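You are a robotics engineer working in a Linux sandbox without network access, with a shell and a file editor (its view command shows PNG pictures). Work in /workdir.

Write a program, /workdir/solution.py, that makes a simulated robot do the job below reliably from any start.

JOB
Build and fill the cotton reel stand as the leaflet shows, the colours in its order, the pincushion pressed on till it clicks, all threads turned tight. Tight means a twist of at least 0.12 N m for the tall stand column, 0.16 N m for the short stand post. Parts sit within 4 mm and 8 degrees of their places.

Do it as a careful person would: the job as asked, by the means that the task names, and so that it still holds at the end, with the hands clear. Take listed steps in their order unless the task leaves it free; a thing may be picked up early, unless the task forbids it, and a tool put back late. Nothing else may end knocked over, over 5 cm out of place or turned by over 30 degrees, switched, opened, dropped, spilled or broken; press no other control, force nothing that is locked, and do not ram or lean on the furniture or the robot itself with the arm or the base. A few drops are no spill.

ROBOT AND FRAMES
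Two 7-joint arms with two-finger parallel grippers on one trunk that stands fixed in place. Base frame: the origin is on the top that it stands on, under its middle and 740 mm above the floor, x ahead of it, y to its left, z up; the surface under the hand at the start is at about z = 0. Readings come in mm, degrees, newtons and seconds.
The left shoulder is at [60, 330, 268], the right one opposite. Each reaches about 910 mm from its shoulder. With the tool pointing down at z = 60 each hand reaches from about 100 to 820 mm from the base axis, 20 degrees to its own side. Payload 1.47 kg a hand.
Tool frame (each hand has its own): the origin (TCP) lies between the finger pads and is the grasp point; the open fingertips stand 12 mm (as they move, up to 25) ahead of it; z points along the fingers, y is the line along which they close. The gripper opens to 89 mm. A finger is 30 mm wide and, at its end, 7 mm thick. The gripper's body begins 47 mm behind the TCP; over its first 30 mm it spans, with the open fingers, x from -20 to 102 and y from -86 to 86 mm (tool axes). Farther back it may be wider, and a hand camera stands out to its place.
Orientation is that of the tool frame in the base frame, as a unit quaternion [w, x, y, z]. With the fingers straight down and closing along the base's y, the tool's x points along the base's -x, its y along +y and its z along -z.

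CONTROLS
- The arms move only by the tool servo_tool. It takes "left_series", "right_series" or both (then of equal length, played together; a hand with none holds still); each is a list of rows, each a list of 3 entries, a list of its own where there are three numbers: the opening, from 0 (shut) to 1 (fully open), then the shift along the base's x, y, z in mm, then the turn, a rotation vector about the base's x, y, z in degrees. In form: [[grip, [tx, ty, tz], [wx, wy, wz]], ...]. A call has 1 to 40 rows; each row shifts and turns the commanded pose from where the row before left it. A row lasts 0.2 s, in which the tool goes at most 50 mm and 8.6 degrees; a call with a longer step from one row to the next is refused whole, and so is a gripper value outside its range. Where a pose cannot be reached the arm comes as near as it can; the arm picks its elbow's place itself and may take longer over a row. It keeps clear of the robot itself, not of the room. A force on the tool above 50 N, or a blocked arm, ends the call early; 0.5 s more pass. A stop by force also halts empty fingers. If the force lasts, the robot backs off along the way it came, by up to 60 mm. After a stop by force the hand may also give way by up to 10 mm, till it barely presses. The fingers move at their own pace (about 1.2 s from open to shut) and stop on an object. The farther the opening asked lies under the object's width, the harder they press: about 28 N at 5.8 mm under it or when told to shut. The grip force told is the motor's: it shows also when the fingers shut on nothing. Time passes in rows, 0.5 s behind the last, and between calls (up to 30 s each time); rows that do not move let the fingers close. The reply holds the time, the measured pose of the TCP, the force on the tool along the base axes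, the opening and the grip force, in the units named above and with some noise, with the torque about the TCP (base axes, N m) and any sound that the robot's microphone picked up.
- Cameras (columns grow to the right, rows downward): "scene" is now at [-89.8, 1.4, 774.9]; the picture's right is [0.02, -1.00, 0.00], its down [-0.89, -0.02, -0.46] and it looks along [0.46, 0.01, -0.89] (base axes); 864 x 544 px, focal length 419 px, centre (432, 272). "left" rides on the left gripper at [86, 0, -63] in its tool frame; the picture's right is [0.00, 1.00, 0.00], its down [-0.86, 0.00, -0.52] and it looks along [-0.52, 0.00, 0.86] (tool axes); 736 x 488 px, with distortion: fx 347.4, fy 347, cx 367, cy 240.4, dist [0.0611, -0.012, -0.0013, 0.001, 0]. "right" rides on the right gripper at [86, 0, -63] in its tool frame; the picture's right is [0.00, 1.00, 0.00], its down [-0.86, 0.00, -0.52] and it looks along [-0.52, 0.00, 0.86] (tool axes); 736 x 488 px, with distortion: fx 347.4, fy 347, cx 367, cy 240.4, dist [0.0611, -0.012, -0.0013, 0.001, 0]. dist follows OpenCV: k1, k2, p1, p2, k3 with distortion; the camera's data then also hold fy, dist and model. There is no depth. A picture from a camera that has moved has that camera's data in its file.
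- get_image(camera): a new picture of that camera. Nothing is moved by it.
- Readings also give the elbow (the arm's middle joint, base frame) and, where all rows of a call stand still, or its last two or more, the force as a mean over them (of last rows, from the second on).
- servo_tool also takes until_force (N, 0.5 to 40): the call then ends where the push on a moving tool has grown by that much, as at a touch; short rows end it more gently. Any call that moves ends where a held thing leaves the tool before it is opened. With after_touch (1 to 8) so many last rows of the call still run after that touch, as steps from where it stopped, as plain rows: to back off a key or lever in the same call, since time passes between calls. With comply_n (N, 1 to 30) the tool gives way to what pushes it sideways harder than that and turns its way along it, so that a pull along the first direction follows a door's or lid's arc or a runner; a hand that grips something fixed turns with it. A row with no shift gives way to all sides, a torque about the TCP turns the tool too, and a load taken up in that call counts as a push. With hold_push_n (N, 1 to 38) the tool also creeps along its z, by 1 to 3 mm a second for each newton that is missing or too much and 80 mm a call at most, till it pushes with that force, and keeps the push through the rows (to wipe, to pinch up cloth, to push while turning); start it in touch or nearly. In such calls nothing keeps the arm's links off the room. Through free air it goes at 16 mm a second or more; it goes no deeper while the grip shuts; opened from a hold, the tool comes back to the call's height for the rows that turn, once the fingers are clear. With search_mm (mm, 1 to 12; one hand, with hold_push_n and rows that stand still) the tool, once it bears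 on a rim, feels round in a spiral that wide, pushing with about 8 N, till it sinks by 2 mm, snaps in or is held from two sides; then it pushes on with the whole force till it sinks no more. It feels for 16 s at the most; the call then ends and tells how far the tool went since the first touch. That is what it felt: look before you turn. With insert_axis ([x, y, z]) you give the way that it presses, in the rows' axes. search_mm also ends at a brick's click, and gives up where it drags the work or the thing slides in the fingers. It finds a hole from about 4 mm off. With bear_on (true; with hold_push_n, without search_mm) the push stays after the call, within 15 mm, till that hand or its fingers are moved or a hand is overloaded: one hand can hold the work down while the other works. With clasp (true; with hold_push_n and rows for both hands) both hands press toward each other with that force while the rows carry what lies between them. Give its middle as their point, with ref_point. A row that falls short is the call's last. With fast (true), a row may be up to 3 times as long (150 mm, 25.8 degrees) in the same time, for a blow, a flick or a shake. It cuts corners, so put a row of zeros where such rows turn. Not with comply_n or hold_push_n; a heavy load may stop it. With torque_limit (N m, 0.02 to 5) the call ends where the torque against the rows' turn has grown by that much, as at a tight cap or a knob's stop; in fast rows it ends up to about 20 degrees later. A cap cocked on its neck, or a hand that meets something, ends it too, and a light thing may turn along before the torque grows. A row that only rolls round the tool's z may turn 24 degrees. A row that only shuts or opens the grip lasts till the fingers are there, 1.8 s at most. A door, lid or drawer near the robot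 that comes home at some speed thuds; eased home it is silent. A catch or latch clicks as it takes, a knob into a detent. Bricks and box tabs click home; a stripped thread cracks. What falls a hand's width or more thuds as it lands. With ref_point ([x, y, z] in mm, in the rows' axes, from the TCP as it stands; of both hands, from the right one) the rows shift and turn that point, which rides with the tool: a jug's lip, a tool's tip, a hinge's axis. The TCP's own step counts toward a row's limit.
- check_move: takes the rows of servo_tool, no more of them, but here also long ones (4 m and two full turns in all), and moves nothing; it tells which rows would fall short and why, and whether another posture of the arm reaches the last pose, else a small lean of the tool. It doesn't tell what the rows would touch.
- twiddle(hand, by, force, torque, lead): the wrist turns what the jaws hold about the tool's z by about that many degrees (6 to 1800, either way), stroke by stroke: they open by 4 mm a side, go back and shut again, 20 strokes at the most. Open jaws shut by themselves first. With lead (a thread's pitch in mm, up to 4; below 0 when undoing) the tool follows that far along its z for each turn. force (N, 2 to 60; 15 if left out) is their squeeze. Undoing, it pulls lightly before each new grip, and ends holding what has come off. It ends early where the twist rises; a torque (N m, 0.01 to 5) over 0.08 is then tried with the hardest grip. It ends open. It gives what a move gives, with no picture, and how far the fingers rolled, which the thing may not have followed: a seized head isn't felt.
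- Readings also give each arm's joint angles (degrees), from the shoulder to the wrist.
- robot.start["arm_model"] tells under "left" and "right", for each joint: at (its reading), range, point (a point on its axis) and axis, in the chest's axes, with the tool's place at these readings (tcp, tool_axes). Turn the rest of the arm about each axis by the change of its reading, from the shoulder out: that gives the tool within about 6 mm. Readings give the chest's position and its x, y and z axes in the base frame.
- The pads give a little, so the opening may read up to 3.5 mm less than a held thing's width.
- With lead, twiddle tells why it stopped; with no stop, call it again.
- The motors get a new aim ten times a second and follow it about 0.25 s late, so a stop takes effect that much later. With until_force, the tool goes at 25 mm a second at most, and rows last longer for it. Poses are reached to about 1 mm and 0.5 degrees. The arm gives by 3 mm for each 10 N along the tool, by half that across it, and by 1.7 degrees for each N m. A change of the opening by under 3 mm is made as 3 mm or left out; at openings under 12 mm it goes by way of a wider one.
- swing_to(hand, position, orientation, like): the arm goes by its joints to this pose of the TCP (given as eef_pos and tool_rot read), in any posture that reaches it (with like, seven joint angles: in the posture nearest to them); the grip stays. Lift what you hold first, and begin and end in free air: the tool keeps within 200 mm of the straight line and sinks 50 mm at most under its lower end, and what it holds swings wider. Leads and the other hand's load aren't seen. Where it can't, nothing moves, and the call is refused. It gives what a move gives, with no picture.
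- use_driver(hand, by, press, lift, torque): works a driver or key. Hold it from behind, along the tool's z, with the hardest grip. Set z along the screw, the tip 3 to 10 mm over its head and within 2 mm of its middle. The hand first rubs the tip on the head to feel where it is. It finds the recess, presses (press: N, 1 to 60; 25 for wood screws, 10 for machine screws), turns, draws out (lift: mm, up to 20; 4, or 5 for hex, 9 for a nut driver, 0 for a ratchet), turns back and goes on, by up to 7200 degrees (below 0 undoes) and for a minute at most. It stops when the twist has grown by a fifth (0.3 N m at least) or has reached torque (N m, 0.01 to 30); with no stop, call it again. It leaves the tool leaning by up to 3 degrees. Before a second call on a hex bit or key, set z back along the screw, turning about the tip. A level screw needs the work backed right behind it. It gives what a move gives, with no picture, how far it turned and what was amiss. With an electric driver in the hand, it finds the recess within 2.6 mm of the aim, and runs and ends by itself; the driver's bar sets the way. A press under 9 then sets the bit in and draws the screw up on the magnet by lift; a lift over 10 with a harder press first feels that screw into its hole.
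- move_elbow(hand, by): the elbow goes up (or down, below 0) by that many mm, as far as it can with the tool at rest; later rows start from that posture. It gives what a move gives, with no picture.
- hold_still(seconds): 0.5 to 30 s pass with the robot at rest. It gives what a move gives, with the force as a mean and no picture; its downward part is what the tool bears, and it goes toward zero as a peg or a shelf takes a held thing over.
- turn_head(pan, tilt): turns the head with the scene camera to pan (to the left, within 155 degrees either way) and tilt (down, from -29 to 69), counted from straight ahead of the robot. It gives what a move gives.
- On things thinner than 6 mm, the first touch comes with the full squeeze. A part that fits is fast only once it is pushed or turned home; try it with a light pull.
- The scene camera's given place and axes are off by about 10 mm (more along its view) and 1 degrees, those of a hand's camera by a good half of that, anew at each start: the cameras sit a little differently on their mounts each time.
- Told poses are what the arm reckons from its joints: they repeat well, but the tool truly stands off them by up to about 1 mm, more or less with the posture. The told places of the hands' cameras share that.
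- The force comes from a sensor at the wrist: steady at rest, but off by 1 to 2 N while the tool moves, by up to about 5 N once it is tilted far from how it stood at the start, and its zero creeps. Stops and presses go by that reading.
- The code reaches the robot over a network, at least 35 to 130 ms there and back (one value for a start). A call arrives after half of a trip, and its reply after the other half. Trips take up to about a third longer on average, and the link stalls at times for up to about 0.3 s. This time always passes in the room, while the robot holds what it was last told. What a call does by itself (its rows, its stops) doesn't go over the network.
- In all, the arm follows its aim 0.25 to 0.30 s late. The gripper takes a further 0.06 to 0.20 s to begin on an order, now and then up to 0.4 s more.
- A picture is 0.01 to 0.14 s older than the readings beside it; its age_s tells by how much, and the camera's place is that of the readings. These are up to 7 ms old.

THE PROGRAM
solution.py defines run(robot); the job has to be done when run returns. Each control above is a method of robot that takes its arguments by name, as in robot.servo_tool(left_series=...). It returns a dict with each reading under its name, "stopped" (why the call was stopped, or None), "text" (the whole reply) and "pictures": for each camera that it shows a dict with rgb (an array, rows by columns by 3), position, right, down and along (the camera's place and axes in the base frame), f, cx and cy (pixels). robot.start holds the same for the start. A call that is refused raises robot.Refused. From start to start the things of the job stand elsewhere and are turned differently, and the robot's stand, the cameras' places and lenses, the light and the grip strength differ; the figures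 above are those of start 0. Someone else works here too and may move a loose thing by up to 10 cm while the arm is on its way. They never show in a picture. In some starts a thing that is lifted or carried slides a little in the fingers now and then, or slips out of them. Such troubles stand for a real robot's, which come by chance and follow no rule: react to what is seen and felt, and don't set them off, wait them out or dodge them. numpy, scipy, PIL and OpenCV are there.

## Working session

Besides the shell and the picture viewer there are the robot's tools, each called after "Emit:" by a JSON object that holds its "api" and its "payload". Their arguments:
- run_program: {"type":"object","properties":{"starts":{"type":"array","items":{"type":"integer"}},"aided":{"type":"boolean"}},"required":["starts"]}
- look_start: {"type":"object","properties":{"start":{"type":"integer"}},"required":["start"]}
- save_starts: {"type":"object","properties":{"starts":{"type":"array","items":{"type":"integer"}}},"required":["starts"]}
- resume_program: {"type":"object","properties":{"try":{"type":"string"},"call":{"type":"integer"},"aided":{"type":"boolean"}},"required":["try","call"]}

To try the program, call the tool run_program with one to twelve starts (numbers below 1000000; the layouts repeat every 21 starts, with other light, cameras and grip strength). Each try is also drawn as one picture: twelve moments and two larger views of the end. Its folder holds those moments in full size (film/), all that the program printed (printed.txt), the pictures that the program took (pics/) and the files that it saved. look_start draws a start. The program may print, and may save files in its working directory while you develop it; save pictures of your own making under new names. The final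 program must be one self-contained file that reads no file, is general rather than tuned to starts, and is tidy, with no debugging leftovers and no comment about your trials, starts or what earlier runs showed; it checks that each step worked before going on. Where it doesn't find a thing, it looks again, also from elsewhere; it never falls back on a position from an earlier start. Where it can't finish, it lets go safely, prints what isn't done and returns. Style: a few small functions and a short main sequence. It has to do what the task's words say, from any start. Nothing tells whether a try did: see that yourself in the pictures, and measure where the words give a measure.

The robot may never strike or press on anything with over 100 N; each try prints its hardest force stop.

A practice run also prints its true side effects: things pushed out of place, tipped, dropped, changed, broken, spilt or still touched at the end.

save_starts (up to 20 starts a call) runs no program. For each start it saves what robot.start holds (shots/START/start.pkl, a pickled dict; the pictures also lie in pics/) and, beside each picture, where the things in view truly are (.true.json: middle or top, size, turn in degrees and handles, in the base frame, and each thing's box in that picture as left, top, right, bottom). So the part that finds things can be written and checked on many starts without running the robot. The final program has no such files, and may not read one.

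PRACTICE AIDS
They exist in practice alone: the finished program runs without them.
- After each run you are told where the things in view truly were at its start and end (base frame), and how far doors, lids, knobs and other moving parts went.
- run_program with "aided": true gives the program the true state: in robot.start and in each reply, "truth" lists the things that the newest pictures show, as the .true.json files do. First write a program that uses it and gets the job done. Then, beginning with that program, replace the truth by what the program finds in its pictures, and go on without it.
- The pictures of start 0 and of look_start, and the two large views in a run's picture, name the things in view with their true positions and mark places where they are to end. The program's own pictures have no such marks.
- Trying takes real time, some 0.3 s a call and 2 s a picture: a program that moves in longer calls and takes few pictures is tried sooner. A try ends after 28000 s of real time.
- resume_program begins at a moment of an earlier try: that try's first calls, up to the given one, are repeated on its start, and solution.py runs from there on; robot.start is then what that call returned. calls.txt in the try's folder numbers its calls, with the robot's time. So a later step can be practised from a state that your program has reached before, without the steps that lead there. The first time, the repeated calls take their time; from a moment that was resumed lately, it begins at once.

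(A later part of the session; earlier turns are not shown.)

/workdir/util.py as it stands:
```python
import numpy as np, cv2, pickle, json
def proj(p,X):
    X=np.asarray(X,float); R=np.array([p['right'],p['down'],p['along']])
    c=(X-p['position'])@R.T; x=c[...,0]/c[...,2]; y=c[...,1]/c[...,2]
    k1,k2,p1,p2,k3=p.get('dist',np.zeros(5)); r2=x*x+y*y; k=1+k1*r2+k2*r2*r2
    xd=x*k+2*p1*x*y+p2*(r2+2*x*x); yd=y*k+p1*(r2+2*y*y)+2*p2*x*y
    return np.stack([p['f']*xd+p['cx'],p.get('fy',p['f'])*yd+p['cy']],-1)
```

View /workdir/tmp/a.jpg

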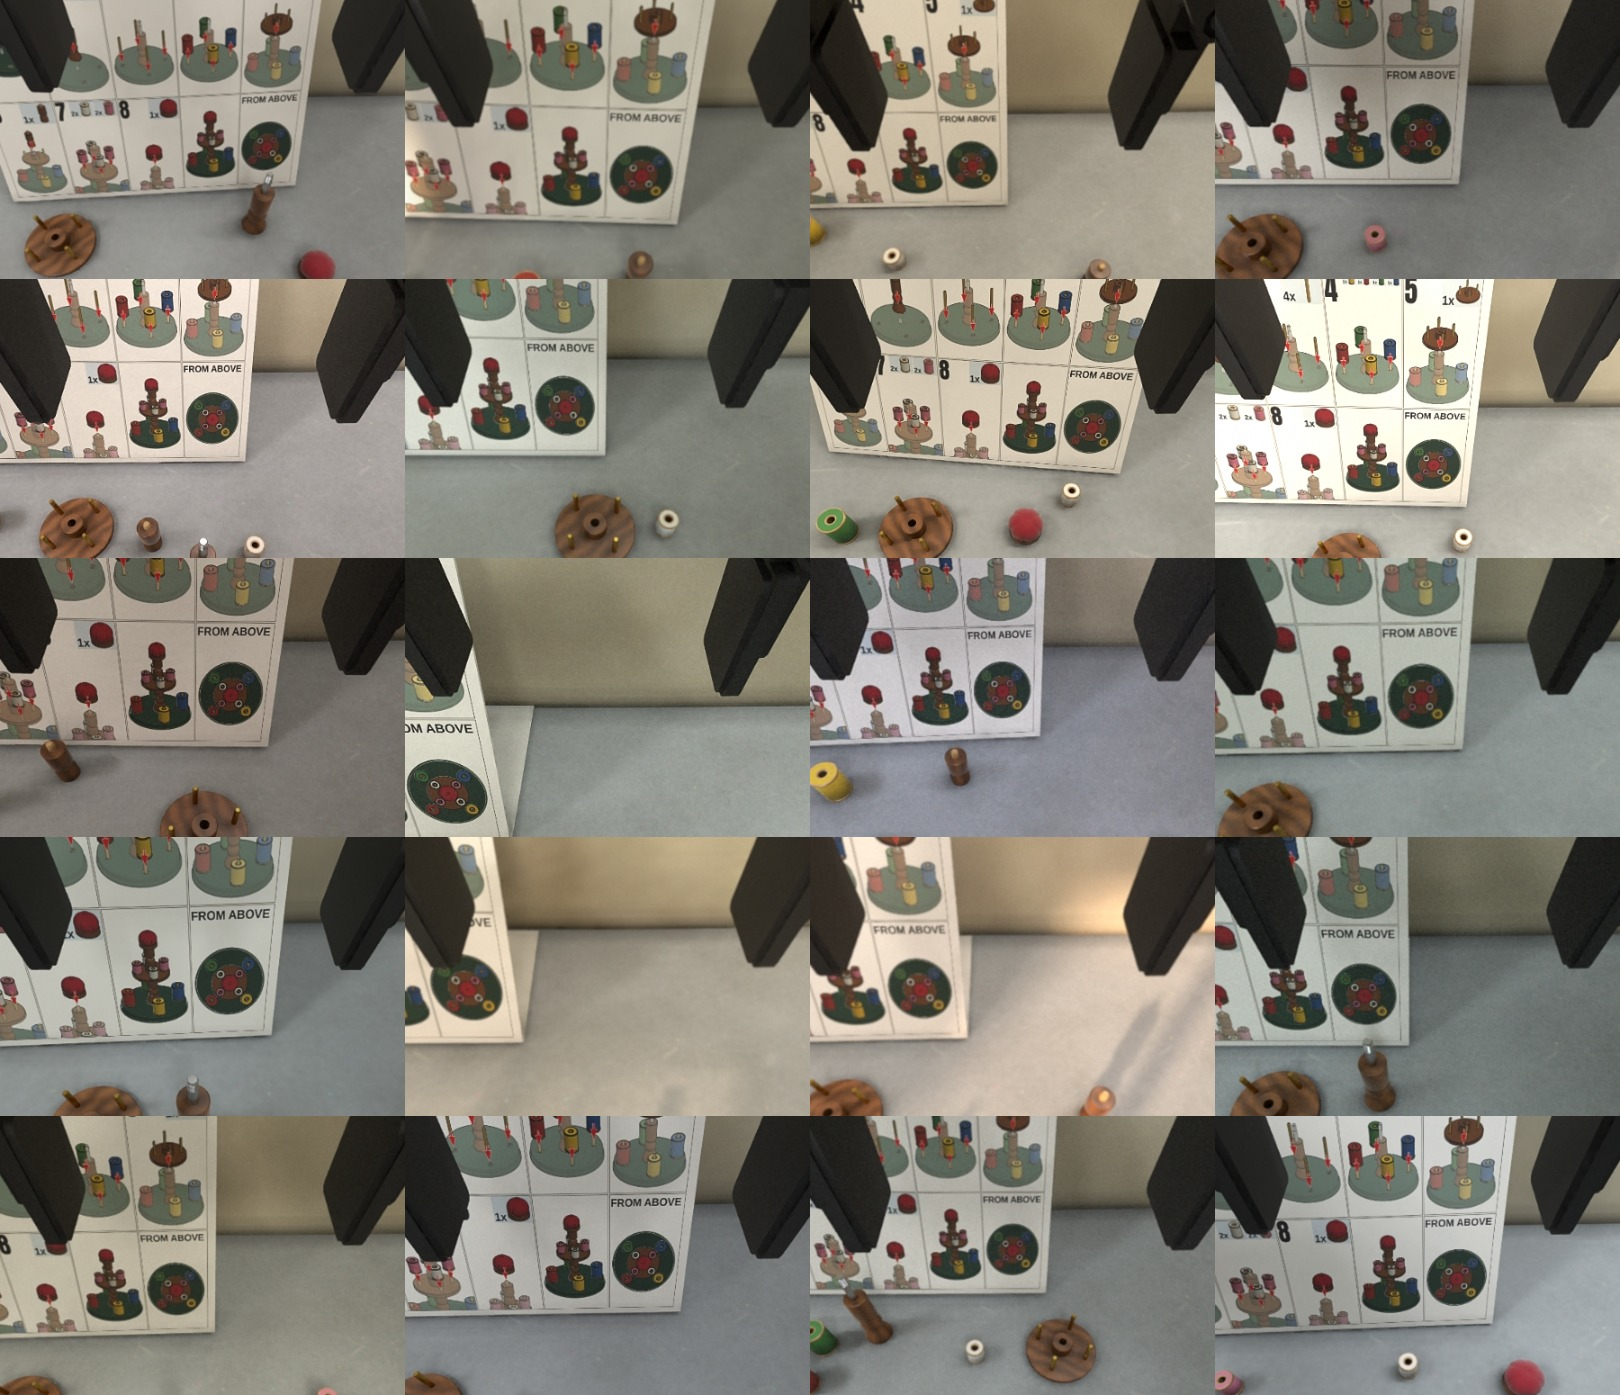

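View /workdir/runs/003_start0/film.png

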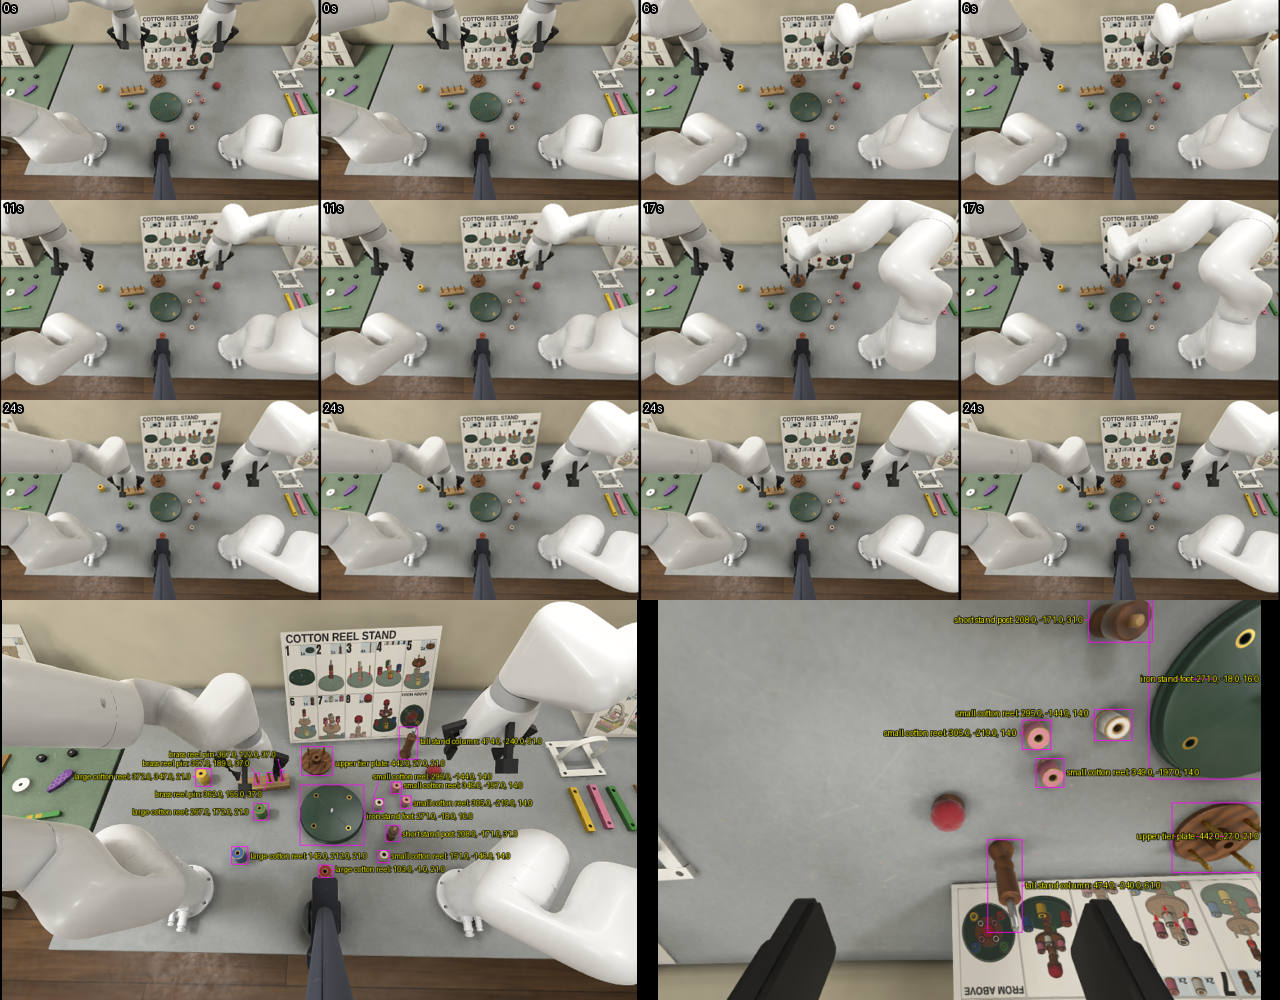

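```bash
cd /workdir; cat > solution.py <<'EOF'
import numpy as np, pickle, time
from scipy.spatial.transform import Rotation as Rot
def run(robot):
    st=robot.start
    r=robot.servo_tool(right_series=[[1,[-2,-45,0],[0,0,0]]]*8)
    print(r['right_eef_pos'], r['right_joint angles'])
    p0=np.array(st['left_eef_pos'])
    for (x,y,yaw) in [(188,334,0),(188,334,180),(188,334,90),(188,334,-90),(232,290,0),(7,228,0),(7,228,-90),(7,228,-140),(52,230,-90),(103,-1,0),(103,-1,90),(103,-1,-90),(88,548,90),(88,548,0),(500,-300,0),(400,-400,-60)]:
        t=time.time()
        r=robot.check_move(left_series=[[1,[x-p0[0],y-p0[1],-50],[0,0,yaw]],[1,[0,0,-100],[0,0,0]],[1,[0,0,-100],[0,0,0]]])
        print(x,y,yaw,round(time.time()-t,2),{k:v for k,v in r.items() if k not in('truth',)})
EOF
```

```text
(no output)
```

Emit:
{"api": "run_program", "payload": {"starts": [0], "aided": true}}

```text
start 0: the program ran to its end; ended at 4 s after 17 calls; force stops 0; side effects: none; picture: runs/004_start0/film.png
truly, at the start (base frame, mm): iron stand foot middle [271.0, -18.0, 16.0], turned -93.0 degrees; brass reel pin middle [352.0, 223.0, 37.0], turned 98.0 degrees; brass reel pin middle [357.0, 189.0, 37.0], turned 98.0 degrees; brass reel pin middle [362.0, 155.0, 37.0], turned 98.0 degrees; brass reel pin middle [367.0, 122.0, 37.0], turned 98.0 degrees; large cotton reel middle [145.0, 212.0, 21.0], turned 39.0 degrees; large cotton reel middle [267.0, 172.0, 21.0], turned -70.0 degrees; large cotton reel middle [103.0, -1.0, 21.0], turned -119.0 degrees; large cotton reel middle [372.0, 347.0, 21.0], turned -65.0 degrees; upper tier plate middle [442.0, 27.0, 21.0], turned -176.0 degrees; small cotton reel middle [349.0, -197.0, 14.0], turned 56.0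 degrees; small cotton reel middle [151.0, -146.0, 14.0], turned -157.0 degrees; small cotton reel middle [305.0, -219.0, 14.0], turned 96.0 degrees; small cotton reel middle [295.0, -144.0, 14.0], turned 44.0 degrees; tall stand column middle [474.0, -240.0, 61.0], turned -83.0 degrees; short stand post middle [208.0, -171.0, 31.0], turned -61.0 degrees
truly, at the end (base frame, mm): iron stand foot middle [271.0, -18.0, 16.0], turned -93.0 degrees; brass reel pin middle [352.0, 223.0, 37.0], turned 98.0 degrees; brass reel pin middle [357.0, 189.0, 37.0], turned 98.0 degrees; brass reel pin middle [362.0, 155.0, 37.0], turned 98.0 degrees; brass reel pin middle [367.0, 122.0, 37.0], turned 98.0 degrees; large cotton reel middle [145.0, 212.0, 21.0], turned 39.0 degrees; large cotton reel middle [267.0, 172.0, 21.0], turned -70.0 degrees; large cotton reel middle [103.0, -1.0, 21.0], turned -119.0 degrees; large cotton reel middle [372.0, 347.0, 21.0], turned -65.0 degrees; upper tier plate middle [442.0, 27.0, 21.0], turned -176.0 degrees; small cotton reel middle [349.0, -197.0, 14.0], turned 56.0 degrees; small cotton reel middle [151.0, -146.0, 14.0], turned -157.0 degrees; small cotton reel middle [305.0, -219.0, 14.0], turned 96.0 degrees; small cotton reel middle [295.0, -144.0, 14.0], turned 44.0 degrees; tall stand column middle [474.0, -240.0, 61.0], turned -83.0 degrees; short stand post middle [208.0, -171.0, 31.0], turned -61.0 degrees
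ase axes)", 'left hand would fall short': "row 3 (row 3: the arm would meet the robot's body; short by 81.0 mm and 0.0 degrees; no clear posture reaches the last pose from here; it does with the tool turned by [-11.0, 11.0, 0.0] degrees about the base axes)", 'pictures': {}}
103 -1 90 0.48 {'stopped': None, 'text': "left hand would fall short: row 3 (row 3: the arm would meet the robot's body; short by 34.0 mm and 0.0 degrees; no clear posture reaches the last pose from here)", 'left hand would fall short': "row 3 (row 3: the arm would meet the robot's body; short by 34.0 mm and 0.0 degrees; no clear posture reaches the last pose from here)", 'pictures': {}}
103 -1 -90 0.52 {'stopped': None, 'text': "left hand would fall short: row 3 (row 3: the arm would meet the robot's body; short by 34.0 mm and 0.0 degrees; no clear posture reaches the last pose from here)", 'left hand would fall short': "row 3 (row 3: the arm would meet the robot's body; short by 34.0 mm and 0.0 degrees; no clear posture reaches the last pose from here)", 'pictures': {}}
88 548 90 0.13 {'stopped': None, 'text': 'every row is in reach', 'every row is in reach': '', 'pictures': {}}
88 548 0 0.42 {'stopped': None, 'text': 'left hand would fall short: row 1, 2, 3 (row 1: joint 2, 7 at its end (1 is at the shoulder); short by 8.0 mm and 0.0 degrees; another posture of the arm reaches the last pose)', 'left hand would fall short': 'row 1, 2, 3 (row 1: joint 2, 7 at its end (1 is at the shoulder); short by 8.0 mm and 0.0 degrees; another posture of the arm reaches the last pose)', 'pictures': {}}
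500 -300 0 0.41 {'stopped': None, 'text': 'left hand would fall short: row 1, 2, 3 (row 1: the arm is stretched; short by 93.0 mm and 0.0 degrees; no clear posture reaches the last pose from here; it does with the tool turned by [-30.0, 0.0, 0.0] degrees about the base axes)', 'left hand would fall short': 'row 1, 2, 3 (row 1: the arm is stretched; short by 93.0 mm and 0.0 degrees; no clear posture reaches the last pose from here; it does with the tool turned by [-30.0, 0.0, 0.0] degrees about the base axes)', 'pictures': {}}
400 -400 -60 0.48 {'stopped': None, 'text': 'left hand would fall short: row 1, 2, 3 (row 1: the arm is stretched; short by 140.0 mm and 15.0 degrees; no clear posture reaches the last pose from here)', 'left hand would fall short': 'row 1, 2, 3 (row 1: the arm is stretched; short by 140.0 mm and 15.0 degrees; no clear posture reaches the last pose from here)', 'pictures': {}}
```

```bash
cd /workdir; cat $(ls -d runs/*|tail -1)/printed.txt | cut -c1-900
```

```text
[342.8, -519.1, 349.9] [56.2, -62.3, -47.4, 117.8, -43.2, 108.2, -167.0]
188 334 0 0.34 {'stopped': None, 'text': "left hand would fall short: row 1, 2, 3 (row 1: the arm would meet the robot's body; short by 43.0 mm and 0.0 degrees; no clear posture reaches the last pose from here; it does with the tool turned by [0.0, 30.0, 0.0] degrees about the base axes)", 'left hand would fall short': "row 1, 2, 3 (row 1: the arm would meet the robot's body; short by 43.0 mm and 0.0 degrees; no clear posture reaches the last pose from here; it does with the tool turned by [0.0, 30.0, 0.0] degrees about the base axes)", 'pictures': {}}
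188 334 180 0.94 {'stopped': None, 'text': "left hand would fall short: row 2, 3 (row 2: the arm would meet the robot's body; short by 12.0 mm and 0.0 degrees; no clear posture reaches the last pose from here; it does with the tool turned by [-15.0, 0.0, 0.0] degrees about the base axes)", 'left hand would fall short': "row 2, 3 (row 2: the arm would meet the robot's body; short by 12.0 mm and 0.0 degrees; no clear posture reaches the last pose from here; it does with the tool turned by [-15.0, 0.0, 0.0] degrees about the base axes)", 'pictures': {}}
188 334 90 0.68 {'stopped': None, 'text': "left hand would fall short: row 1, 2, 3 (row 1: the arm would meet the robot's body; short by 28.0 mm and 8.0 degrees; no clear posture reaches the last pose from here)", 'left hand would fall short': "row 1, 2, 3 (row 1: the arm would meet the robot's body; short by 28.0 mm and 8.0 degrees; no clear posture reaches the last pose from here)", 'pictures': {}}
188 334 -90 0.33 {'stopped': None, 'text': "left hand would fall short: row 1, 2, 3 (row 1: the arm would meet the robot's body; short by 27.0 mm and 8.0 degrees; no clear posture reaches the last pose from here)", 'left hand would fall short': "row 1, 2, 3 (row 1: the arm would meet the robot's body; short by 27.0 mm and 8.0 degrees; no clear posture reaches the last pose from here)", 'pictures': {}}
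232 290 0 0.39 {'stopped': None, 'text': "left hand would fall short: row 3 (row 3: the arm would meet the robot's body; short by 79.0 mm and 0.0 degrees; no clear posture reaches the last pose from here; it does with the tool turned by [-11.0, 11.0, 0.0] degrees about the base axes)", 'left hand would fall short': "row 3 (row 3: the arm would meet the robot's body; short by 79.0 mm and 0.0 degrees; no clear posture reaches the last pose from here; it does with the tool turned by [-11.0, 11.0, 0.0] degrees about the base axes)", 'pictures': {}}
7 228 0 0.53 {'stopped': None, 'text': "left hand would fall short: row 1, 2, 3 (row 1: the arm would meet the robot's body; short by 111.0 mm and 0.0 degrees; no clear posture reaches the last pose from here)", 'left hand would fall short': "row 1, 2, 3 (row 1: the arm would meet the robot's body; short by 111.0 mm and 0.0 degrees; no clear posture reaches the last pose from here)", 'pictures': {}}
7 228 -90 0.62 {'stopped': None, 'text': "left hand would fall short: row 1, 2, 3 (row 1: the arm would meet the robot's body; short by 142.0 mm and 29.0 degrees; no clear posture reaches the last pose from here; it does with the tool turned by [21.0, -21.0, 0.0] degrees about the base axes)", 'left hand would fall short': "row 1, 2, 3 (row 1: the arm would meet the robot's body; short by 142.0 mm and 29.0 degrees; no clear posture reaches the last pose from here; it does with the tool turned by [21.0, -21.0, 0.0] degrees about the base axes)", 'pictures': {}}
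7 228 -140 0.69 {'stopped': None, 'text': "left hand would fall short: row 1, 2, 3 (row 1: the arm would meet the robot's body; short by 87.0 mm and 28.0 degrees; no clear posture reaches the last pose from here; it does with the tool turned by [30.0, -3.0, 0.0] degrees about the base axes)", 'left hand would fall short': "row 1, 2, 3 (row 1: the arm would meet the robot's body; short by 87.0 mm and 28.0 degrees; no clear posture reaches the last pose from here; it does with the tool turned by [30.0, -3.0, 0.0] degrees about the base axes)", 'pictures': {}}
52 230 -90 0.57 {'stopped': None, 'text': "left hand would fall short: row 1, 2, 3 (row 1: the arm would meet the robot's body; short by 110.0 mm and 24.0 degrees; no clear posture reaches the last pose from here)", 'left hand would fall short': "row 1, 2, 3 (row 1: the arm would meet the robot's body; short by 110.0 mm and 24.0 degrees; no clear posture reaches the last pose from here)", 'pictures': {}}
103 -1 0 0.55 {'stopped': None, 'text': "left hand would fall short: row 3 (row 3: the arm would meet the robot's body; short by 81.0 mm and 0.0 degrees; no clear posture reaches the last pose from here; it does with the tool turned by [-11.0, 11.0, 0.0] degrees about the base axes)", 'left hand would fall short': "row 3 (row 3: the arm would meet the robot's body; short by 81.0 mm and 0.0 degrees; no clear posture reaches the last pose from here; it does with the tool turned by [-11.0, 11.0, 0.0] degrees about the base axes)", 'pictures': {}}
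103 -1 90 0.48 {'stopped': None, 'text': "left hand would fall short: row 3 (row 3: the arm would meet the robot's body; short by 34.0 mm and 0.0 degrees; no clear posture reaches the last pose from here)", 'left hand would fall short': "row 3 (row 3: the arm would meet the robot's body; short by 34.0 mm and 0.0 degrees; no clear posture reaches the last pose from here)", 'pictures': {}}
103 -1 -90 0.52 {'stopped': None, 'text': "left hand would fall short: row 3 (row 3: the arm would meet the robot's body; short by 34.0 mm and 0.0 degrees; no clear posture reaches the last pose from here)", 'left hand would fall short': "row 3 (row 3: the arm would meet the robot's body; short by 34.0 mm and 0.0 degrees; no clear posture reaches the last pose from here)", 'pictures': {}}
88 548 90 0.13 {'stopped': None, 'text': 'every row is in reach', 'every row is in reach': '', 'pictures': {}}
88 548 0 0.42 {'stopped': None, 'text': 'left hand would fall short: row 1, 2, 3 (row 1: joint 2, 7 at its end (1 is at the shoulder); short by 8.0 mm and 0.0 degrees; another posture of the arm reaches the last pose)', 'left hand would fall short': 'row 1, 2, 3 (row 1: joint 2, 7 at its end (1 is at the shoulder); short by 8.0 mm and 0.0 degrees; another posture of the arm reaches the last pose)', 'pictures': {}}
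500 -300 0 0.41 {'stopped': None, 'text': 'left hand would fall short: row 1, 2, 3 (row 1: the arm is stretched; short by 93.0 mm and 0.0 degrees; no clear posture reaches the last pose from here; it does with the tool turned by [-30.0, 0.0, 0.0] degrees about the base axes)', 'left hand would fall short': 'row 1, 2, 3 (row 1: the arm is stretched; short by 93.0 mm and 0.0 degrees; no clear posture reaches the last pose from here; it does with the tool turned by [-30.0, 0.0, 0.0] degrees about the base axes)', 'pictures': {}}
400 -400 -60 0.48 {'stopped': None, 'text': 'left hand would fall short: row 1, 2, 3 (row 1: the arm is stretched; short by 140.0 mm and 15.0 degrees; no clear posture reaches the last pose from here)', 'left hand would fall short': 'row 1, 2, 3 (row 1: the arm is stretched; short by 140.0 mm and 15.0 degrees; no clear posture reaches the last pose from here)', 'pictures': {}}
```

```bash
cd /workdir; mkdir -p dev; cat > dev/m0.py <<'EOF'
import numpy as np, pickle, time
from scipy.spatial.transform import Rotation as Rot
def R_of(q): return Rot.from_quat([q[1],q[2],q[3],q[0]]).as_matrix()
def q_of(R):
    x,y,z,w=Rot.from_matrix(R).as_quat(); return [w,x,y,z]
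DOWN=np.diag([-1.,1,-1])
def ori(yaw=0,pitch=0):
    return Rot.from_euler('z',yaw,degrees=True).as_matrix()@Rot.from_euler('y',-pitch,degrees=True).as_matrix()@DOWN
wrap=lambda a:(a+180)%360-180
CAM=np.array([86,0,-63.]); ALONG=np.array([-.5174,0,.8557])
class Arm:
    def __init__(s,robot,h):
        s.robot=robot;s.h=h;s.side=1 if h=='left' else -1
        s.base=np.array([60,330*s.side]);s.g=1.0;s.read(robot.start);s.n=0
    def read(s,r):
        s.r=r;s.p=np.array(r[s.h+'_eef_pos']);s.R=R_of(r[s.h+'_tool_rot']);s.q=np.array(r[s.h+'_joint angles'])
        s.f=np.array(r[s.h+'_ft_force']);s.w=r[s.h+'_grip_width']
        return r
    def rows(s,rows,**k):
        for i in range(0,len(rows),40):
            r=s.read(s.robot.servo_tool(**{s.h+'_series':[[float(g),[float(v) for v in d],[float(v) for v in w]] for g,d,w in rows[i:i+40]]},**k))
            if r['stopped']: print('STOP',r['stopped']);break
        return r
    def polar(s,p,R):
        d=p[:2]-s.base;az=np.degrees(np.arctan2(d[1],d[0]))
        yaw=np.degrees(np.arctan2(-R[0,1],R[1,1]))
        pitch=np.degrees(np.arctan2((ori(yaw).T@R)[2,0],(ori(yaw).T@R)[0,0]))
        return np.array([az,np.hypot(*d),p[2],wrap(yaw-az-180),pitch])
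    def cart(s,v):
        a=np.radians(v[0]);return np.array([*(s.base+v[1]*np.array([np.cos(a),np.sin(a)])),v[2]]),ori(v[3]+v[0]+180,v[4])
    def go(s,p,R):
        a=s.polar(s.p,s.R);b=s.polar(np.array(p,float),R)
        for n in range(1,200):
            P=[(s.p,s.R)]+[s.cart(a+(b-a)*k/n) for k in range(1,n+1)]
            rows=[(s.g,v[0]-u[0],Rot.from_matrix(v[1]@u[1].T).as_rotvec(degrees=True)) for u,v in zip(P,P[1:])]
            if all(np.linalg.norm(d)<45 and np.linalg.norm(w)<8.3 for _,d,w in rows):break
        r=s.rows(rows); 
        print(s.h,np.round(p,1),'err',np.round(s.p-p,1),np.round(Rot.from_matrix(s.R@R.T).as_rotvec(degrees=True),1),s.q,b[3].round())
        return r
    def line(s,p,R=None,step=45,**k):
        R=s.R if R is None else R
        d=np.array(p)-s.p;w=Rot.from_matrix(R@s.R.T).as_rotvec(degrees=True)
        n=int(max(np.linalg.norm(d)/step,np.linalg.norm(w)/8)+1)
        return s.rows([(s.g,d/n,w/n)]*n,**k)
    def grip(s,g):
        s.g=g;return s.rows([(g,[0,0,0],[0,0,0])])
    def swing(s,p,R):
        v=s.polar(np.array(p,float),R)
        like=[-s.side*v[0],-15,0,120,0,75,s.side*v[3]]
        r=s.read(s.robot.swing_to(hand=s.h,position=[float(x) for x in p],orientation=[float(x) for x in q_of(R)],like=[float(x) for x in like]))
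        print('swing',np.round(like),s.q,s.p,r['stopped'],r['clock']);return r
    def shot(s,name):
        r=s.robot.get_image(camera=s.h);s.n+=1
        pic=dict(r['pictures'][s.h]);pic.update(p=s.p,R=s.R,q=s.q,w=s.w,truth=r.get('truth'),hand=s.h)
        pickle.dump(pic,open(f'{name}_{s.h[0]}{s.n:03d}.pkl','wb'));return pic
    def view(s,target,yaw,pitch,dist):
        R=ori(yaw,pitch);c=np.array(target)-dist*R@ALONG
        return c-R@CAM,R
EOF
python3 - <<'EOF'
exec(open('/workdir/dev/m0.py').read())
R=ori(0,30);print(R[:,2]); 
class A(Arm):
    def __init__(s): s.base=np.array([60,330])
a=A();v=a.polar(np.array([300,100,50.]),ori(40,30));print(v,a.cart(v)[1]-ori(40,30))
EOF
cat > dev/e1.py <<'EOF'
def run(robot):
    L=Arm(robot,'left');Rr=Arm(robot,'right')
    L.swing([170,736,300],ori(75+180));Rr.swing([400,-330,330],ori(180))
    a=Rr;foot=[271,-18,16]
    for yaw,pitch,d in [(0,0,220),(-45,0,220),(-90,0,220),(-135,0,220),(180,0,220),(135,0,220),(90,0,220),(90,-30,260),(180,-30,260),(-90,-30,260),(-90,0,330),(0,20,260)]:
        a.go(*a.view(foot,yaw,pitch,d));a.shot('foot')
    a.go([350,-200,250],ori(0))
    for name,t,yaw,d in [('col',[474,-240,61],0,190),('cush',[405,-300,15],-30,170),('post',[208,-171,30],0,170),('sreel',[151,-146,14],0,140),('plate',[442,27,20],10,170)]:
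        for pitch in (-20,0,25):
            p,R=a.view(t,yaw,pitch,d+(0 if pitch>0 else 10));p[2]=max(p[2],t[2]*2+45 if name!='sreel' else 105)
            a.go(p,R);a.shot(name)
        a.line(a.p+[0,0,90])
    a.go([170,-736,300],ori(-75+180))
    a=L
    for yaw,pitch,d in [(180,0,220),(135,0,220),(90,0,220),(45,0,220),(0,0,220),(-90,0,220),(-135,0,220),(180,-30,260),(90,-30,260),(90,0,330),(0,20,260)]:
        a.go(*a.view(foot,yaw,pitch,d));a.shot('foot')
    a.go([300,250,200],ori(0))
    for name,t,yaw,d in [('lreel',[372,347,21],30,160),('pins',[360,172,40],8,170)]:
        for pitch in (-20,0,25):
            p,R=a.view(t,yaw,pitch,d);p[2]=max(p[2],t[2]*2+45)
            a.go(p,R);a.shot(name)
        a.line(a.p+[0,0,90])
    # gripper geometry
    L.go([330,60,260],ori(-90))
    Rr.go([330,-300,260],ori(90,59))
    for g in (1,.7,.45,.3,.1,0):
        L.grip(g);print(g,L.w);Rr.shot('gripA')
    L.grip(.3);L.go([330,60,260],ori(180));Rr.shot('gripB')
    L.grip(1);Rr.shot('gripB')
    print(L.r['text'])
EOF
cat dev/m0.py dev/e1.py > solution.py
```

```text
[ 0.5        0.        -0.8660254]
[-43.78112476 332.41540277  50.         -96.21887524  30.        ] [[-1.11022302e-16  0.00000000e+00 -5.55111512e-17]
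 [ 0.00000000e+00  0.00000000e+00  0.00000000e+00]
 [ 5.55111512e-17  0.00000000e+00 -1.11022302e-16]]
```

Emit:
{"api": "run_program", "payload": {"starts": [0], "aided": true}}

```text
start 0: the program ran to its end; ended at 153 s after 119 calls; force stops 0; side effects: none; picture: runs/005_start0/film.png
truly, at the start (base frame, mm): iron stand foot middle [271.0, -18.0, 16.0], turned -93.0 degrees; brass reel pin middle [352.0, 223.0, 37.0], turned 98.0 degrees; brass reel pin middle [357.0, 189.0, 37.0], turned 98.0 degrees; brass reel pin middle [362.0, 155.0, 37.0], turned 98.0 degrees; brass reel pin middle [367.0, 122.0, 37.0], turned 98.0 degrees; large cotton reel middle [145.0, 212.0, 21.0], turned 39.0 degrees; large cotton reel middle [267.0, 172.0, 21.0], turned -70.0 degrees; large cotton reel middle [103.0, -1.0, 21.0], turned -119.0 degrees; large cotton reel middle [372.0, 347.0, 21.0], turned -65.0 degrees; upper tier plate middle [442.0, 27.0, 21.0], turned -176.0 degrees; small cotton reel middle [349.0, -197.0, 14.0], turned 56.0 degrees; small cotton reel middle [151.0, -146.0, 14.0], turned -157.0 degrees; small cotton reel middle [305.0, -219.0, 14.0], turned 96.0 degrees; small cotton reel middle [295.0, -144.0, 14.0], turned 44.0 degrees; tall stand column middle [474.0, -240.0, 61.0], turned -83.0 degrees; short stand post middle [208.0, -171.0, 31.0], turned -61.0 degrees
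truly, at the end (base frame, mm): iron stand foot middle [271.0, -18.0, 16.0], turned -93.0 degrees; brass reel pin middle [352.0, 223.0, 37.0], turned 98.0 degrees; brass reel pin middle [357.0, 189.0, 37.0], turned 98.0 degrees; brass reel pin middle [362.0, 155.0, 37.0], turned 98.0 degrees; brass reel pin middle [367.0, 122.0, 37.0], turned 98.0 degrees; large cotton reel middle [145.0, 212.0, 21.0], turned 39.0 degrees; large cotton reel middle [267.0, 172.0, 21.0], turned -70.0 degrees; large cotton reel middle [103.0, -1.0, 21.0], turned -119.0 degrees; large cotton reel middle [372.0, 347.0, 21.0], turned -65.0 degrees; upper tier plate middle [442.0, 27.0, 21.0], turned -176.0 degrees; small cotton reel middle [349.0, -197.0, 14.0], turned 56.0 degrees; small cotton reel middle [151.0, -146.0, 14.0], turned -157.0 degrees; small cotton reel middle [305.0, -219.0, 14.0], turned 96.0 degrees; small cotton reel middle [295.0, -144.0, 14.0], turned 44.0 degrees; tall stand column middle [474.0, -240.0, 61.0], turned -83.0 degrees; short stand post middle [208.0, -171.0, 31.0], turned -61.0 degrees
.  178.4] err [-0.2 -0.4  1.1] [-0.3 -0.   0.2] [ -1.6 -62.   74.6 146.1  41.8  50.6  42. ] 64.0
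left [271.   19.7 178.4] err [-0.2  0.3 -0.8] [-0.3  0.2 -0.3] [ 33.1 -28.4  16.5 158.5  51.1  35.9 -80.1] -34.0
left [ 271.  -102.7  235.4] err [ 0.1 -0.3 -0.2] [ 0.3 -0.3  0.2] [ 21.7   2.9  43.3 113.2  -2.7  64.8 -23.8] -26.0
left [170.9 -18.  149.3] err [-0.1  0.3 -0.4] [0.3 0.1 0.1] [ 36.4 -21.7  45.2 149.5  -6.6  43.  -95.4] -108.0
left [300 250 200] err [-0.7 -0.5  0.3] [-0.2  0.2 -0.1] [  27.6  -44.9   -8.2  158.1   -6.    66.7 -156. ] -162.0
left [396.5 361.2  89.4] err [ 0.3 -0.6  0.1] [-0.  0.  0.] [  19.     2.7  -28.3  137.5    9.5   59.3 -165.8] -155.0
left [374.8 348.6  94.9] err [ 0.4  1.2 -0.3] [-0.1 -0.   0.1] [  17.3  -17.4  -22.3  158.2  -10.5   38.4 -145.7] -153.0
left [347.5 332.8  89.3] err [ 0.3 -0.7  0.5] [ 0.2 -0.   0.1] [  -2.7  -32.9    3.3  178.9  -42.5   16.1 -110.3] -151.0
left [386.1 175.7 125. ] err [-0.1  0.6  0.3] [-0.1 -0.3 -0.2] [  37.7    1.2  -17.8  132.2   10.5   64.6 -158.4] -147.0
left [358.1 171.7 125. ] err [-0.1 -0.   0.4] [-0.1 -0.  -0.1] [  38.6  -16.8  -10.9  152.3   -4.3   44.2 -140.8] -144.0
left [323.7 166.9 125. ] err [ 0.4 -0.2  0.5] [-0.1  0.2  0.3] [  29.8  -33.8   10.3  171.4  -27.3   27.6 -109.7] -140.0
left [330  60 260] err [-0.8 -0.6 -0.4] [ 0.1 -0.1 -0. ] [ -9.  -27.6  46.3 129.2  20.4  71.8 117.2] 135.0
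right [ 330 -300  260] err [ 0.1  0.1 -1. ] [ 0.1  0.  -0.2] [ 51.3 -85.8 -70.8 150.1 -15.9  73.4 107.6] -96.0
1 88.7
0.7 62.1
0.45 40.0
0.3 26.7
0.1 8.1
0 0.0
left [330  60 260] err [0.6 0.  0.2] [0.  0.  0.2] [  8.8 -21.5  31.7 129.6  11.8  69.3  34.7] 45.0
clock: 152.9
left_eef_pos: [330.4, 60.0, 260.5]
left_tool_rot: [0.0, 1.0, 0.002, 0.0]
left_ft_force: [0.0, -0.3, 0.2]
left_mean force: [0.03, -0.3, 0.23]
left_torque: [0.05, -0.01, -0.01]
left_grip_width: 88.4
left_grip_force: 0.1
left_joint angles: [8.8, -21.5, 31.7, 129.5, 11.9, 69.5, 34.8]
left_elbow: [-9.0, 313.0, 557.0]
right_eef_pos: [330.1, -300.3, 258.8]
right_tool_rot: [0.349, -0.614, 0.616, 0.348]
right_ft_force: [-0.6, 0.9, 0.2]
right_mean force: [-0.55, 0.74, 0.01]
right_torque: [-0.09, -0.04, -0.06]
right_grip_width: 88.7
right_grip_force: 0.0
right_joint angles: [51.3, -85.8, -70.8, 150.0, -15.9, 73.4, 107.5]
right_elbow: [-83.1, -588.1, 307.1]
left joints allow a turn about the tool's z of: [220.0, -170.0]
chest position: [-0.0, 0.1, 268.2]
chest axes: [[1.0, 0.0, 0.0], [0.0, 1.0, 0.0], [0.0, 0.0, 1.0]]
head pan, tilt: [1.1, 62.8]
```

```bash
cd /workdir; cat $(ls -d runs/*|tail -1)/printed.txt | cut -c1-200 | tr -s ' '
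```

```text
swing [-75. -15. 0. 120. 0. 75. 0.] [-71.3 -11.1 -3.2 116.8 -0.8 74.6 0.9] [169.5 736.1 300.4] None 3.8
swing [ 0. -15. 0. 120. 0. 75. -0.] [ 1.1 -27.1 -0.9 125.9 -0.3 81. 0.5] [ 400.4 -330. 330.1] None 7.3
right [243.2 -18. 141.3] err [-0.8 0.1 -0.5] [-0.1 -0.1 0.3] [ 51.2 -13.7 8.5 146.6 2.6 47. -122.5] 120.0
right [251.3 1.7 141.3] err [-0. 0.3 0.2] [ 0.2 -0.1 -0.4] [ 46. -9.8 13.9 142.6 3.2 46.7 -77.1] 75.0
right [271. 9.8 141.3] err [ 0.3 -0.4 -0.1] [0.2 0. 0.2] [ 41.2 -6.5 16.7 139.3 2.6 46.9 -34.2] 32.0
right [290.7 1.7 141.3] err [ 0.1 -0.6 0.5] [-0.2 0.2 -0.2] [ 36.9 -5.6 18.1 138.1 2.4 47.6 8.5] -10.0
right [298.8 -18. 141.3] err [-0.6 0.9 -0.2] [0.1 0.1 0.2] [ 32.9 -7.9 19.6 140.5 3.7 46.9 49.5] -53.0
right [290.7 -37.7 141.3] err [ 0.1 -0.2 -1. ] [-0. -0.1 -0. ] [ 28.5 -12.3 23. 144.5 6.4 47. 91.7] -97.0
right [271. -45.8 141.3] err [ 0.3 -0.5 0.3] [-0. -0.2 -0.1] [ 23.9 -17.3 29.3 147.8 11.3 47.9 134.6] -143.0
right [271. 19.7 178.4] err [0.4 0.3 0.6] [ 0.2 0.3 -0.3] [ 29.1 17.2 40.7 107.5 -20. 89.1 167.2] -149.0
right [233.3 -18. 178.4] err [-0.4 0.2 -0.6] [ 0.2 -0.3 0.2] [ 41.4 -28.5 33.2 154.9 -20.7 41.6 87.1] -61.0
right [271. -55.7 178.4] err [ 0.1 -0.7 0.1] [ 0.3 -0.2 0.2] [ 84.1 -47.1 -48.2 165.5 -21.4 30. -33.2] 38.0
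right [271. 66.7 235.4] err [ 0.7 -0.7 0.2] [-0.1 -0.2 -0.2] [103.2 -5.4 -40. 120.3 -4.1 63.9 -24.7] 28.0
right [170.9 -18. 149.3] err [-0.6 0.1 -0.1] [-0.2 -0.1 -0. ] [113. -25.9 -30.8 153.5 -41.5 55.4 -69.2] 110.0
right [ 350 -200 250] err [-0.3 0.7 0.5] [ 0.3 0. -0.1] [ 92.6 -55.8 -49.8 138.7 -39.1 85.7 -117.7] 156.0
right [ 494.6 -240. 168.6] err [ 0.4 0.5 -1.1] [-0.1 0. 0. ] [ 125.8 -50.4 -95.4 104.6 -38.3 91.5 -137.6] 168.0
right [ 456.5 -240. 169.1] err [ 0.5 -0.3 0.5] [-0.2 -0.2 -0.1] [ 100.1 -47.6 -75.6 131.9 -49.1 71.7 -129.2] 167.0
right [ 420.8 -240. 167. ] err [-0.1 0.4 -0.1] [0.1 0. 0.1] [ 76.9 -54.2 -59.3 157.3 -73.8 55.5 -112.2] 166.0
right [ 426.2 -312.2 103. ] err [-0.8 0.5 0.5] [-0. 0.1 0.3] [ 96.9 -48.6 -91.8 129.7 -37.3 72.8 -119.5] 147.0
right [ 398.8 -296.4 106. ] err [-0.1 0.1 -0.2] [-0. -0.1 -0.3] [ 79.2 -43. -73.6 149.3 -50.6 57.9 -105.9] 144.0
right [ 373.3 -281.7 88.9] err [-0.3 -0.2 0.5] [ 0.2 -0.1 0. ] [ 66.4 -37.5 -56.4 166.4 -79. 47.2 -75.3] 141.0
right [ 232.4 -171. 118. ] err [0.8 0.1 0.5] [-0.1 0.1 0. ] [ 95.9 -48.9 -63.8 156.3 -29.6 69.9 -116.6] 137.0
right [ 200.9 -171. 121. ] err [-0.6 -0.2 -0. ] [ 0.3 -0.2 0. ] [ 83.6 -61. -40.4 172.3 -38.3 66.6 -101.7] 132.0
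right [ 171.4 -171. 105. ] err [0.4 0.3 0. ] [-0.1 0. -0.1] [124.8 -88.3 -49.1 181.2 -69.6 102. -55.9] 125.0
right [ 181.2 -146. 105. ] err [ 0.9 0.6 -0.1] [-0.2 0.1 0.2] [119.7 -96. -75.2 157.5 -58.4 98.2 -79. ] 123.0
right [ 159.4 -146. 105. ] err [-0.1 -1.1 -0.4] [ 0.2 -0.2 -0.1] [121.5 -91.9 -63.8 170.3 -64.7 96.1 -67.2] 118.0
right [ 139.3 -146. 105. ] err [-0.8 0.8 0.4] [ 0.1 -0.1 -0.1] [139.1 -74.5 -49.5 176.1 -66. 95.4 -42.7] 113.0
right [466.1 31.2 108. ] err [ 0.4 -0.3 -0.3] [-0.2 -0.1 0.3] [ 170.5 -84.1 -84. 81.2 -66.9 105.8 -114.3] 148.0
right [435. 25.8 111. ] err [-0.5 0.4 0.3] [-0.1 -0. -0.4] [ 158.4 -80.9 -82.7 109.1 -79.1 93.9 -101.2] 147.0
right [405.9 20.6 93.9] err [ 0.7 -0.2 0.6] [0. 0.2 0.4] [ 151. -77.3 -85.4 133.1 -102.4 86.7 -84.4] 145.0
right [ 170 -736 300] err [0.4 0.1 0.1] [-0.2 -0. 0.2] [ 35.5 -76.6 -55.3 110.6 -62.8 115.9 51.5] -0.0
left [298.8 -18. 141.3] err [0.4 0.7 0.2] [ 0.1 -0.3 0.1] [-14.7 -6.8 69.6 134.8 8.2 47.7 49.4] 56.0
left [290.7 -37.7 141.3] err [ 0.6 -1. 0.4] [-0.2 0.2 -0.5] [-10.1 0.4 68. 132. -0.2 47.8 12.5] 13.0
left [271. -45.8 141.3] err [-0.8 0.7 -0.1] [-0.1 0.1 0.3] [ -6.6 -1.9 67.1 133.1 2.6 47.6 -31. ] -29.0
left [251.3 -37.7 141.3] err [ 0.4 0.1 -0.3] [-0.2 -0.2 -0.1] [ 1.1 -7.4 60.7 136.4 8.7 47.4 -79.3] -72.0
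left [243.2 -18. 141.3] err [ 0.5 0.5 -0.5] [-0.1 -0.2 -0.2] [ 8.9 -12.4 52.8 140.5 13.1 47.7 -128.1] -118.0
left [271. 9.8 141.3] err [ 0.2 -1.3 0. ] [ 0.3 -0.5 0.6] [-29.6 -56.6 76.2 137.4 57. 73.9 104.3] 147.0
left [290.7 1.7 141.3] err [-0.4 0.3 -0.5] [ 0.2 0.4 -0.4] [-32.4 -44.9 79.5 135. 49.5 66.3 61.9] 100.0
left [233.3 -18. 178.4] err [-0.2 -0.4 1.1] [-0.3 -0. 0.2] [ -1.6 -62. 74.6 146.1 41.8 50.6 42. ] 64.0
left [271. 19.7 178.4] err [-0.2 0.3 -0.8] [-0.3 0.2 -0.3] [ 33.1 -28.4 16.5 158.5 51.1 35.9 -80.1] -34.0
left [ 271. -102.7 235.4] err [ 0.1 -0.3 -0.2] [ 0.3 -0.3 0.2] [ 21.7 2.9 43.3 113.2 -2.7 64.8 -23.8] -26.0
left [170.9 -18. 149.3] err [-0.1 0.3 -0.4] [0.3 0.1 0.1] [ 36.4 -21.7 45.2 149.5 -6.6 43. -95.4] -108.0
left [300 250 200] err [-0.7 -0.5 0.3] [-0.2 0.2 -0.1] [ 27.6 -44.9 -8.2 158.1 -6. 66.7 -156. ] -162.0
left [396.5 361.2 89.4] err [ 0.3 -0.6 0.1] [-0. 0. 0.] [ 19. 2.7 -28.3 137.5 9.5 59.3 -165.8] -155.0
left [374.8 348.6 94.9] err [ 0.4 1.2 -0.3] [-0.1 -0. 0.1] [ 17.3 -17.4 -22.3 158.2 -10.5 38.4 -145.7] -153.0
left [347.5 332.8 89.3] err [ 0.3 -0.7 0.5] [ 0.2 -0. 0.1] [ -2.7 -32.9 3.3 178.9 -42.5 16.1 -110.3] -151.0
left [386.1 175.7 125. ] err [-0.1 0.6 0.3] [-0.1 -0.3 -0.2] [ 37.7 1.2 -17.8 132.2 10.5 64.6 -158.4] -147.0
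left [358.1 171.7 125. ] err [-0.1 -0. 0.4] [-0.1 -0. -0.1] [ 38.6 -16.8 -10.9 152.3 -4.3 44.2 -140.8] -144.0
left [323.7 166.9 125. ] err [ 0.4 -0.2 0.5] [-0.1 0.2 0.3] [ 29.8 -33.8 10.3 171.4 -27.3 27.6 -109.7] -140.0
left [330 60 260] err [-0.8 -0.6 -0.4] [ 0.1 -0.1 -0. ] [ -9. -27.6 46.3 129.2 20.4 71.8 117.2] 135.0
right [ 330 -300 260] err [ 0.1 0.1 -1. ] [ 0.1 0. -0.2] [ 51.3 -85.8 -70.8 150.1 -15.9 73.4 107.6] -96.0
1 88.7
0.7 62.1
0.45 40.0
0.3 26.7
0.1 8.1
0 0.0
left [330 60 260] err [0.6 0. 0.2] [0. 0. 0.2] [ 8.8 -21.5 31.7 129.6 11.8 69.3 34.7] 45.0
clock: 152.9
left_eef_pos: [330.4, 60.0, 260.5]
left_tool_rot: [0.0, 1.0, 0.002, 0.0]
left_ft_force: [0.0, -0.3, 0.2]
left_mean force: [0.03, -0.3, 0.23]
left_torque: [0.05, -0.01, -0.01]
left_grip_width: 88.4
left_grip_force: 0.1
left_joint angles: [8.8, -21.5, 31.7, 129.5, 11.9, 69.5, 34.8]
left_elbow: [-9.0, 313.0, 557.0]
right_eef_pos: [330.1, -300.3, 258.8]
right_tool_rot: [0.349, -0.614, 0.616, 0.348]
right_ft_force: [-0.6, 0.9, 0.2]
right_mean force: [-0.55, 0.74, 0.01]
right_torque: [-0.09, -0.04, -0.06]
right_grip_width: 88.7
right_grip_force: 0.0
right_joint angles: [51.3, -85.8, -70.8, 150.0, -15.9, 73.4, 107.5]
right_elbow: [-83.1, -588.1, 307.1]
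left joints allow a turn about the tool's z of: [220.0, -170.0]
chest position: [-0.0, 0.1, 268.2]
chest axes: [[1.0, 0.0, 0.0], [0.0, 1.0, 0.0], [0.0, 0.0, 1.0]]
head pan, tilt: [1.1, 62.8]
```

```bash
cd /workdir; cat >> util.py <<'EOF'
import glob
def load(pat):
    return [dict(pickle.load(open(f,'rb')),file=f) for f in sorted(glob.glob(pat))]
def grid(ims,n,name,scale=1):
    h=max(i.shape[0] for i in ims);w=max(i.shape[1] for i in ims)
    ims=[np.pad(i,((0,h-i.shape[0]),(0,w-i.shape[1]),(0,0))) for i in ims]
    while len(ims)%n: ims.append(np.zeros_like(ims[0]))
    im=np.vstack([np.hstack(ims[k:k+n]) for k in range(0,len(ims),n)])
    if scale!=1: im=cv2.resize(im,None,fx=scale,fy=scale,interpolation=cv2.INTER_AREA if scale<1 else cv2.INTER_CUBIC)
    cv2.imwrite(name,im[...,::-1])
def plane(p,o,u,v,ur,vr,res):
    U,V=np.meshgrid(np.arange(*ur,res),np.arange(vr[1],vr[0],-res))
    X=np.array(o)+U[...,None]*np.array(u)+V[...,None]*np.array(v)
    m=proj(p,X).astype(np.float32)
    return cv2.remap(p['rgb'],m[...,0],m[...,1],cv2.INTER_CUBIC)
def rulers(im,ur,vr,res,step=10):
    im=im.copy();o=im.copy()
    for u in range(int(np.ceil(ur[0]/step))*step,int(ur[1]),step):
        x=int(round((u-ur[0])/res));cv2.line(o,(x,0),(x,im.shape[0]),(0,255,255),1)
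    for v in range(int(np.ceil(vr[0]/step))*step,int(vr[1]),step):
        y=int(round((vr[1]-v)/res));cv2.line(o,(0,y),(im.shape[1],y),(0,255,255),1)
    im=cv2.addWeighted(im,.7,o,.3,0)
    for u in range(int(np.ceil(ur[0]/step))*step,int(ur[1]),step):
        cv2.putText(im,str(u),(int((u-ur[0])/res)+1,10),0,.33,(255,255,0),1)
    for v in range(int(np.ceil(vr[0]/step))*step,int(vr[1]),step):
        cv2.putText(im,str(v),(1,int((vr[1]-v)/res)-1),0,.33,(255,255,0),1)
    return im
EOF
python3 -c "
from util import *
A=load('runs/005_start0/gripA*');B=load('runs/005_start0/gripB*')
o=[330,60,260];ur=(-130,130);vr=(-40,200);res=.6
ims=[rulers(plane(p,o,[1,0,0],[0,0,1],ur,vr,res),ur,vr,res,20) for p in [A[0],A[2],A[3],A[5]]+B]
grid(ims,3,'tmp/a.png')
for p in A[:1]+load('runs/005_start0/foot*')[::6]:
    R=np.array([p['right'],p['down'],p['along']]).T
    print(p['hand'],(p['R'].T@(p['position']-p['p'])).round(1),(p['R'].T@R).round(3).ravel())
"
```

```text
right [ 87.6   1.  -63.7] [ 0.    -0.855 -0.518  1.     0.001 -0.001  0.001 -0.518  0.855]
left [ 86.3   0.7 -63.7] [-0.001 -0.857 -0.516  1.    -0.001 -0.001 -0.    -0.516  0.857]
left [ 85.9   0.7 -63.5] [ 0.001 -0.856 -0.516  1.    -0.001  0.002 -0.002 -0.516  0.856]
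right [ 86.6  -1.3 -62.6] [ 0.001 -0.856 -0.517  1.     0.     0.002 -0.001 -0.517  0.856]
right [ 86.2   1.3 -62.1] [-0.001 -0.858 -0.514  1.    -0.    -0.001  0.    -0.514  0.858]
```

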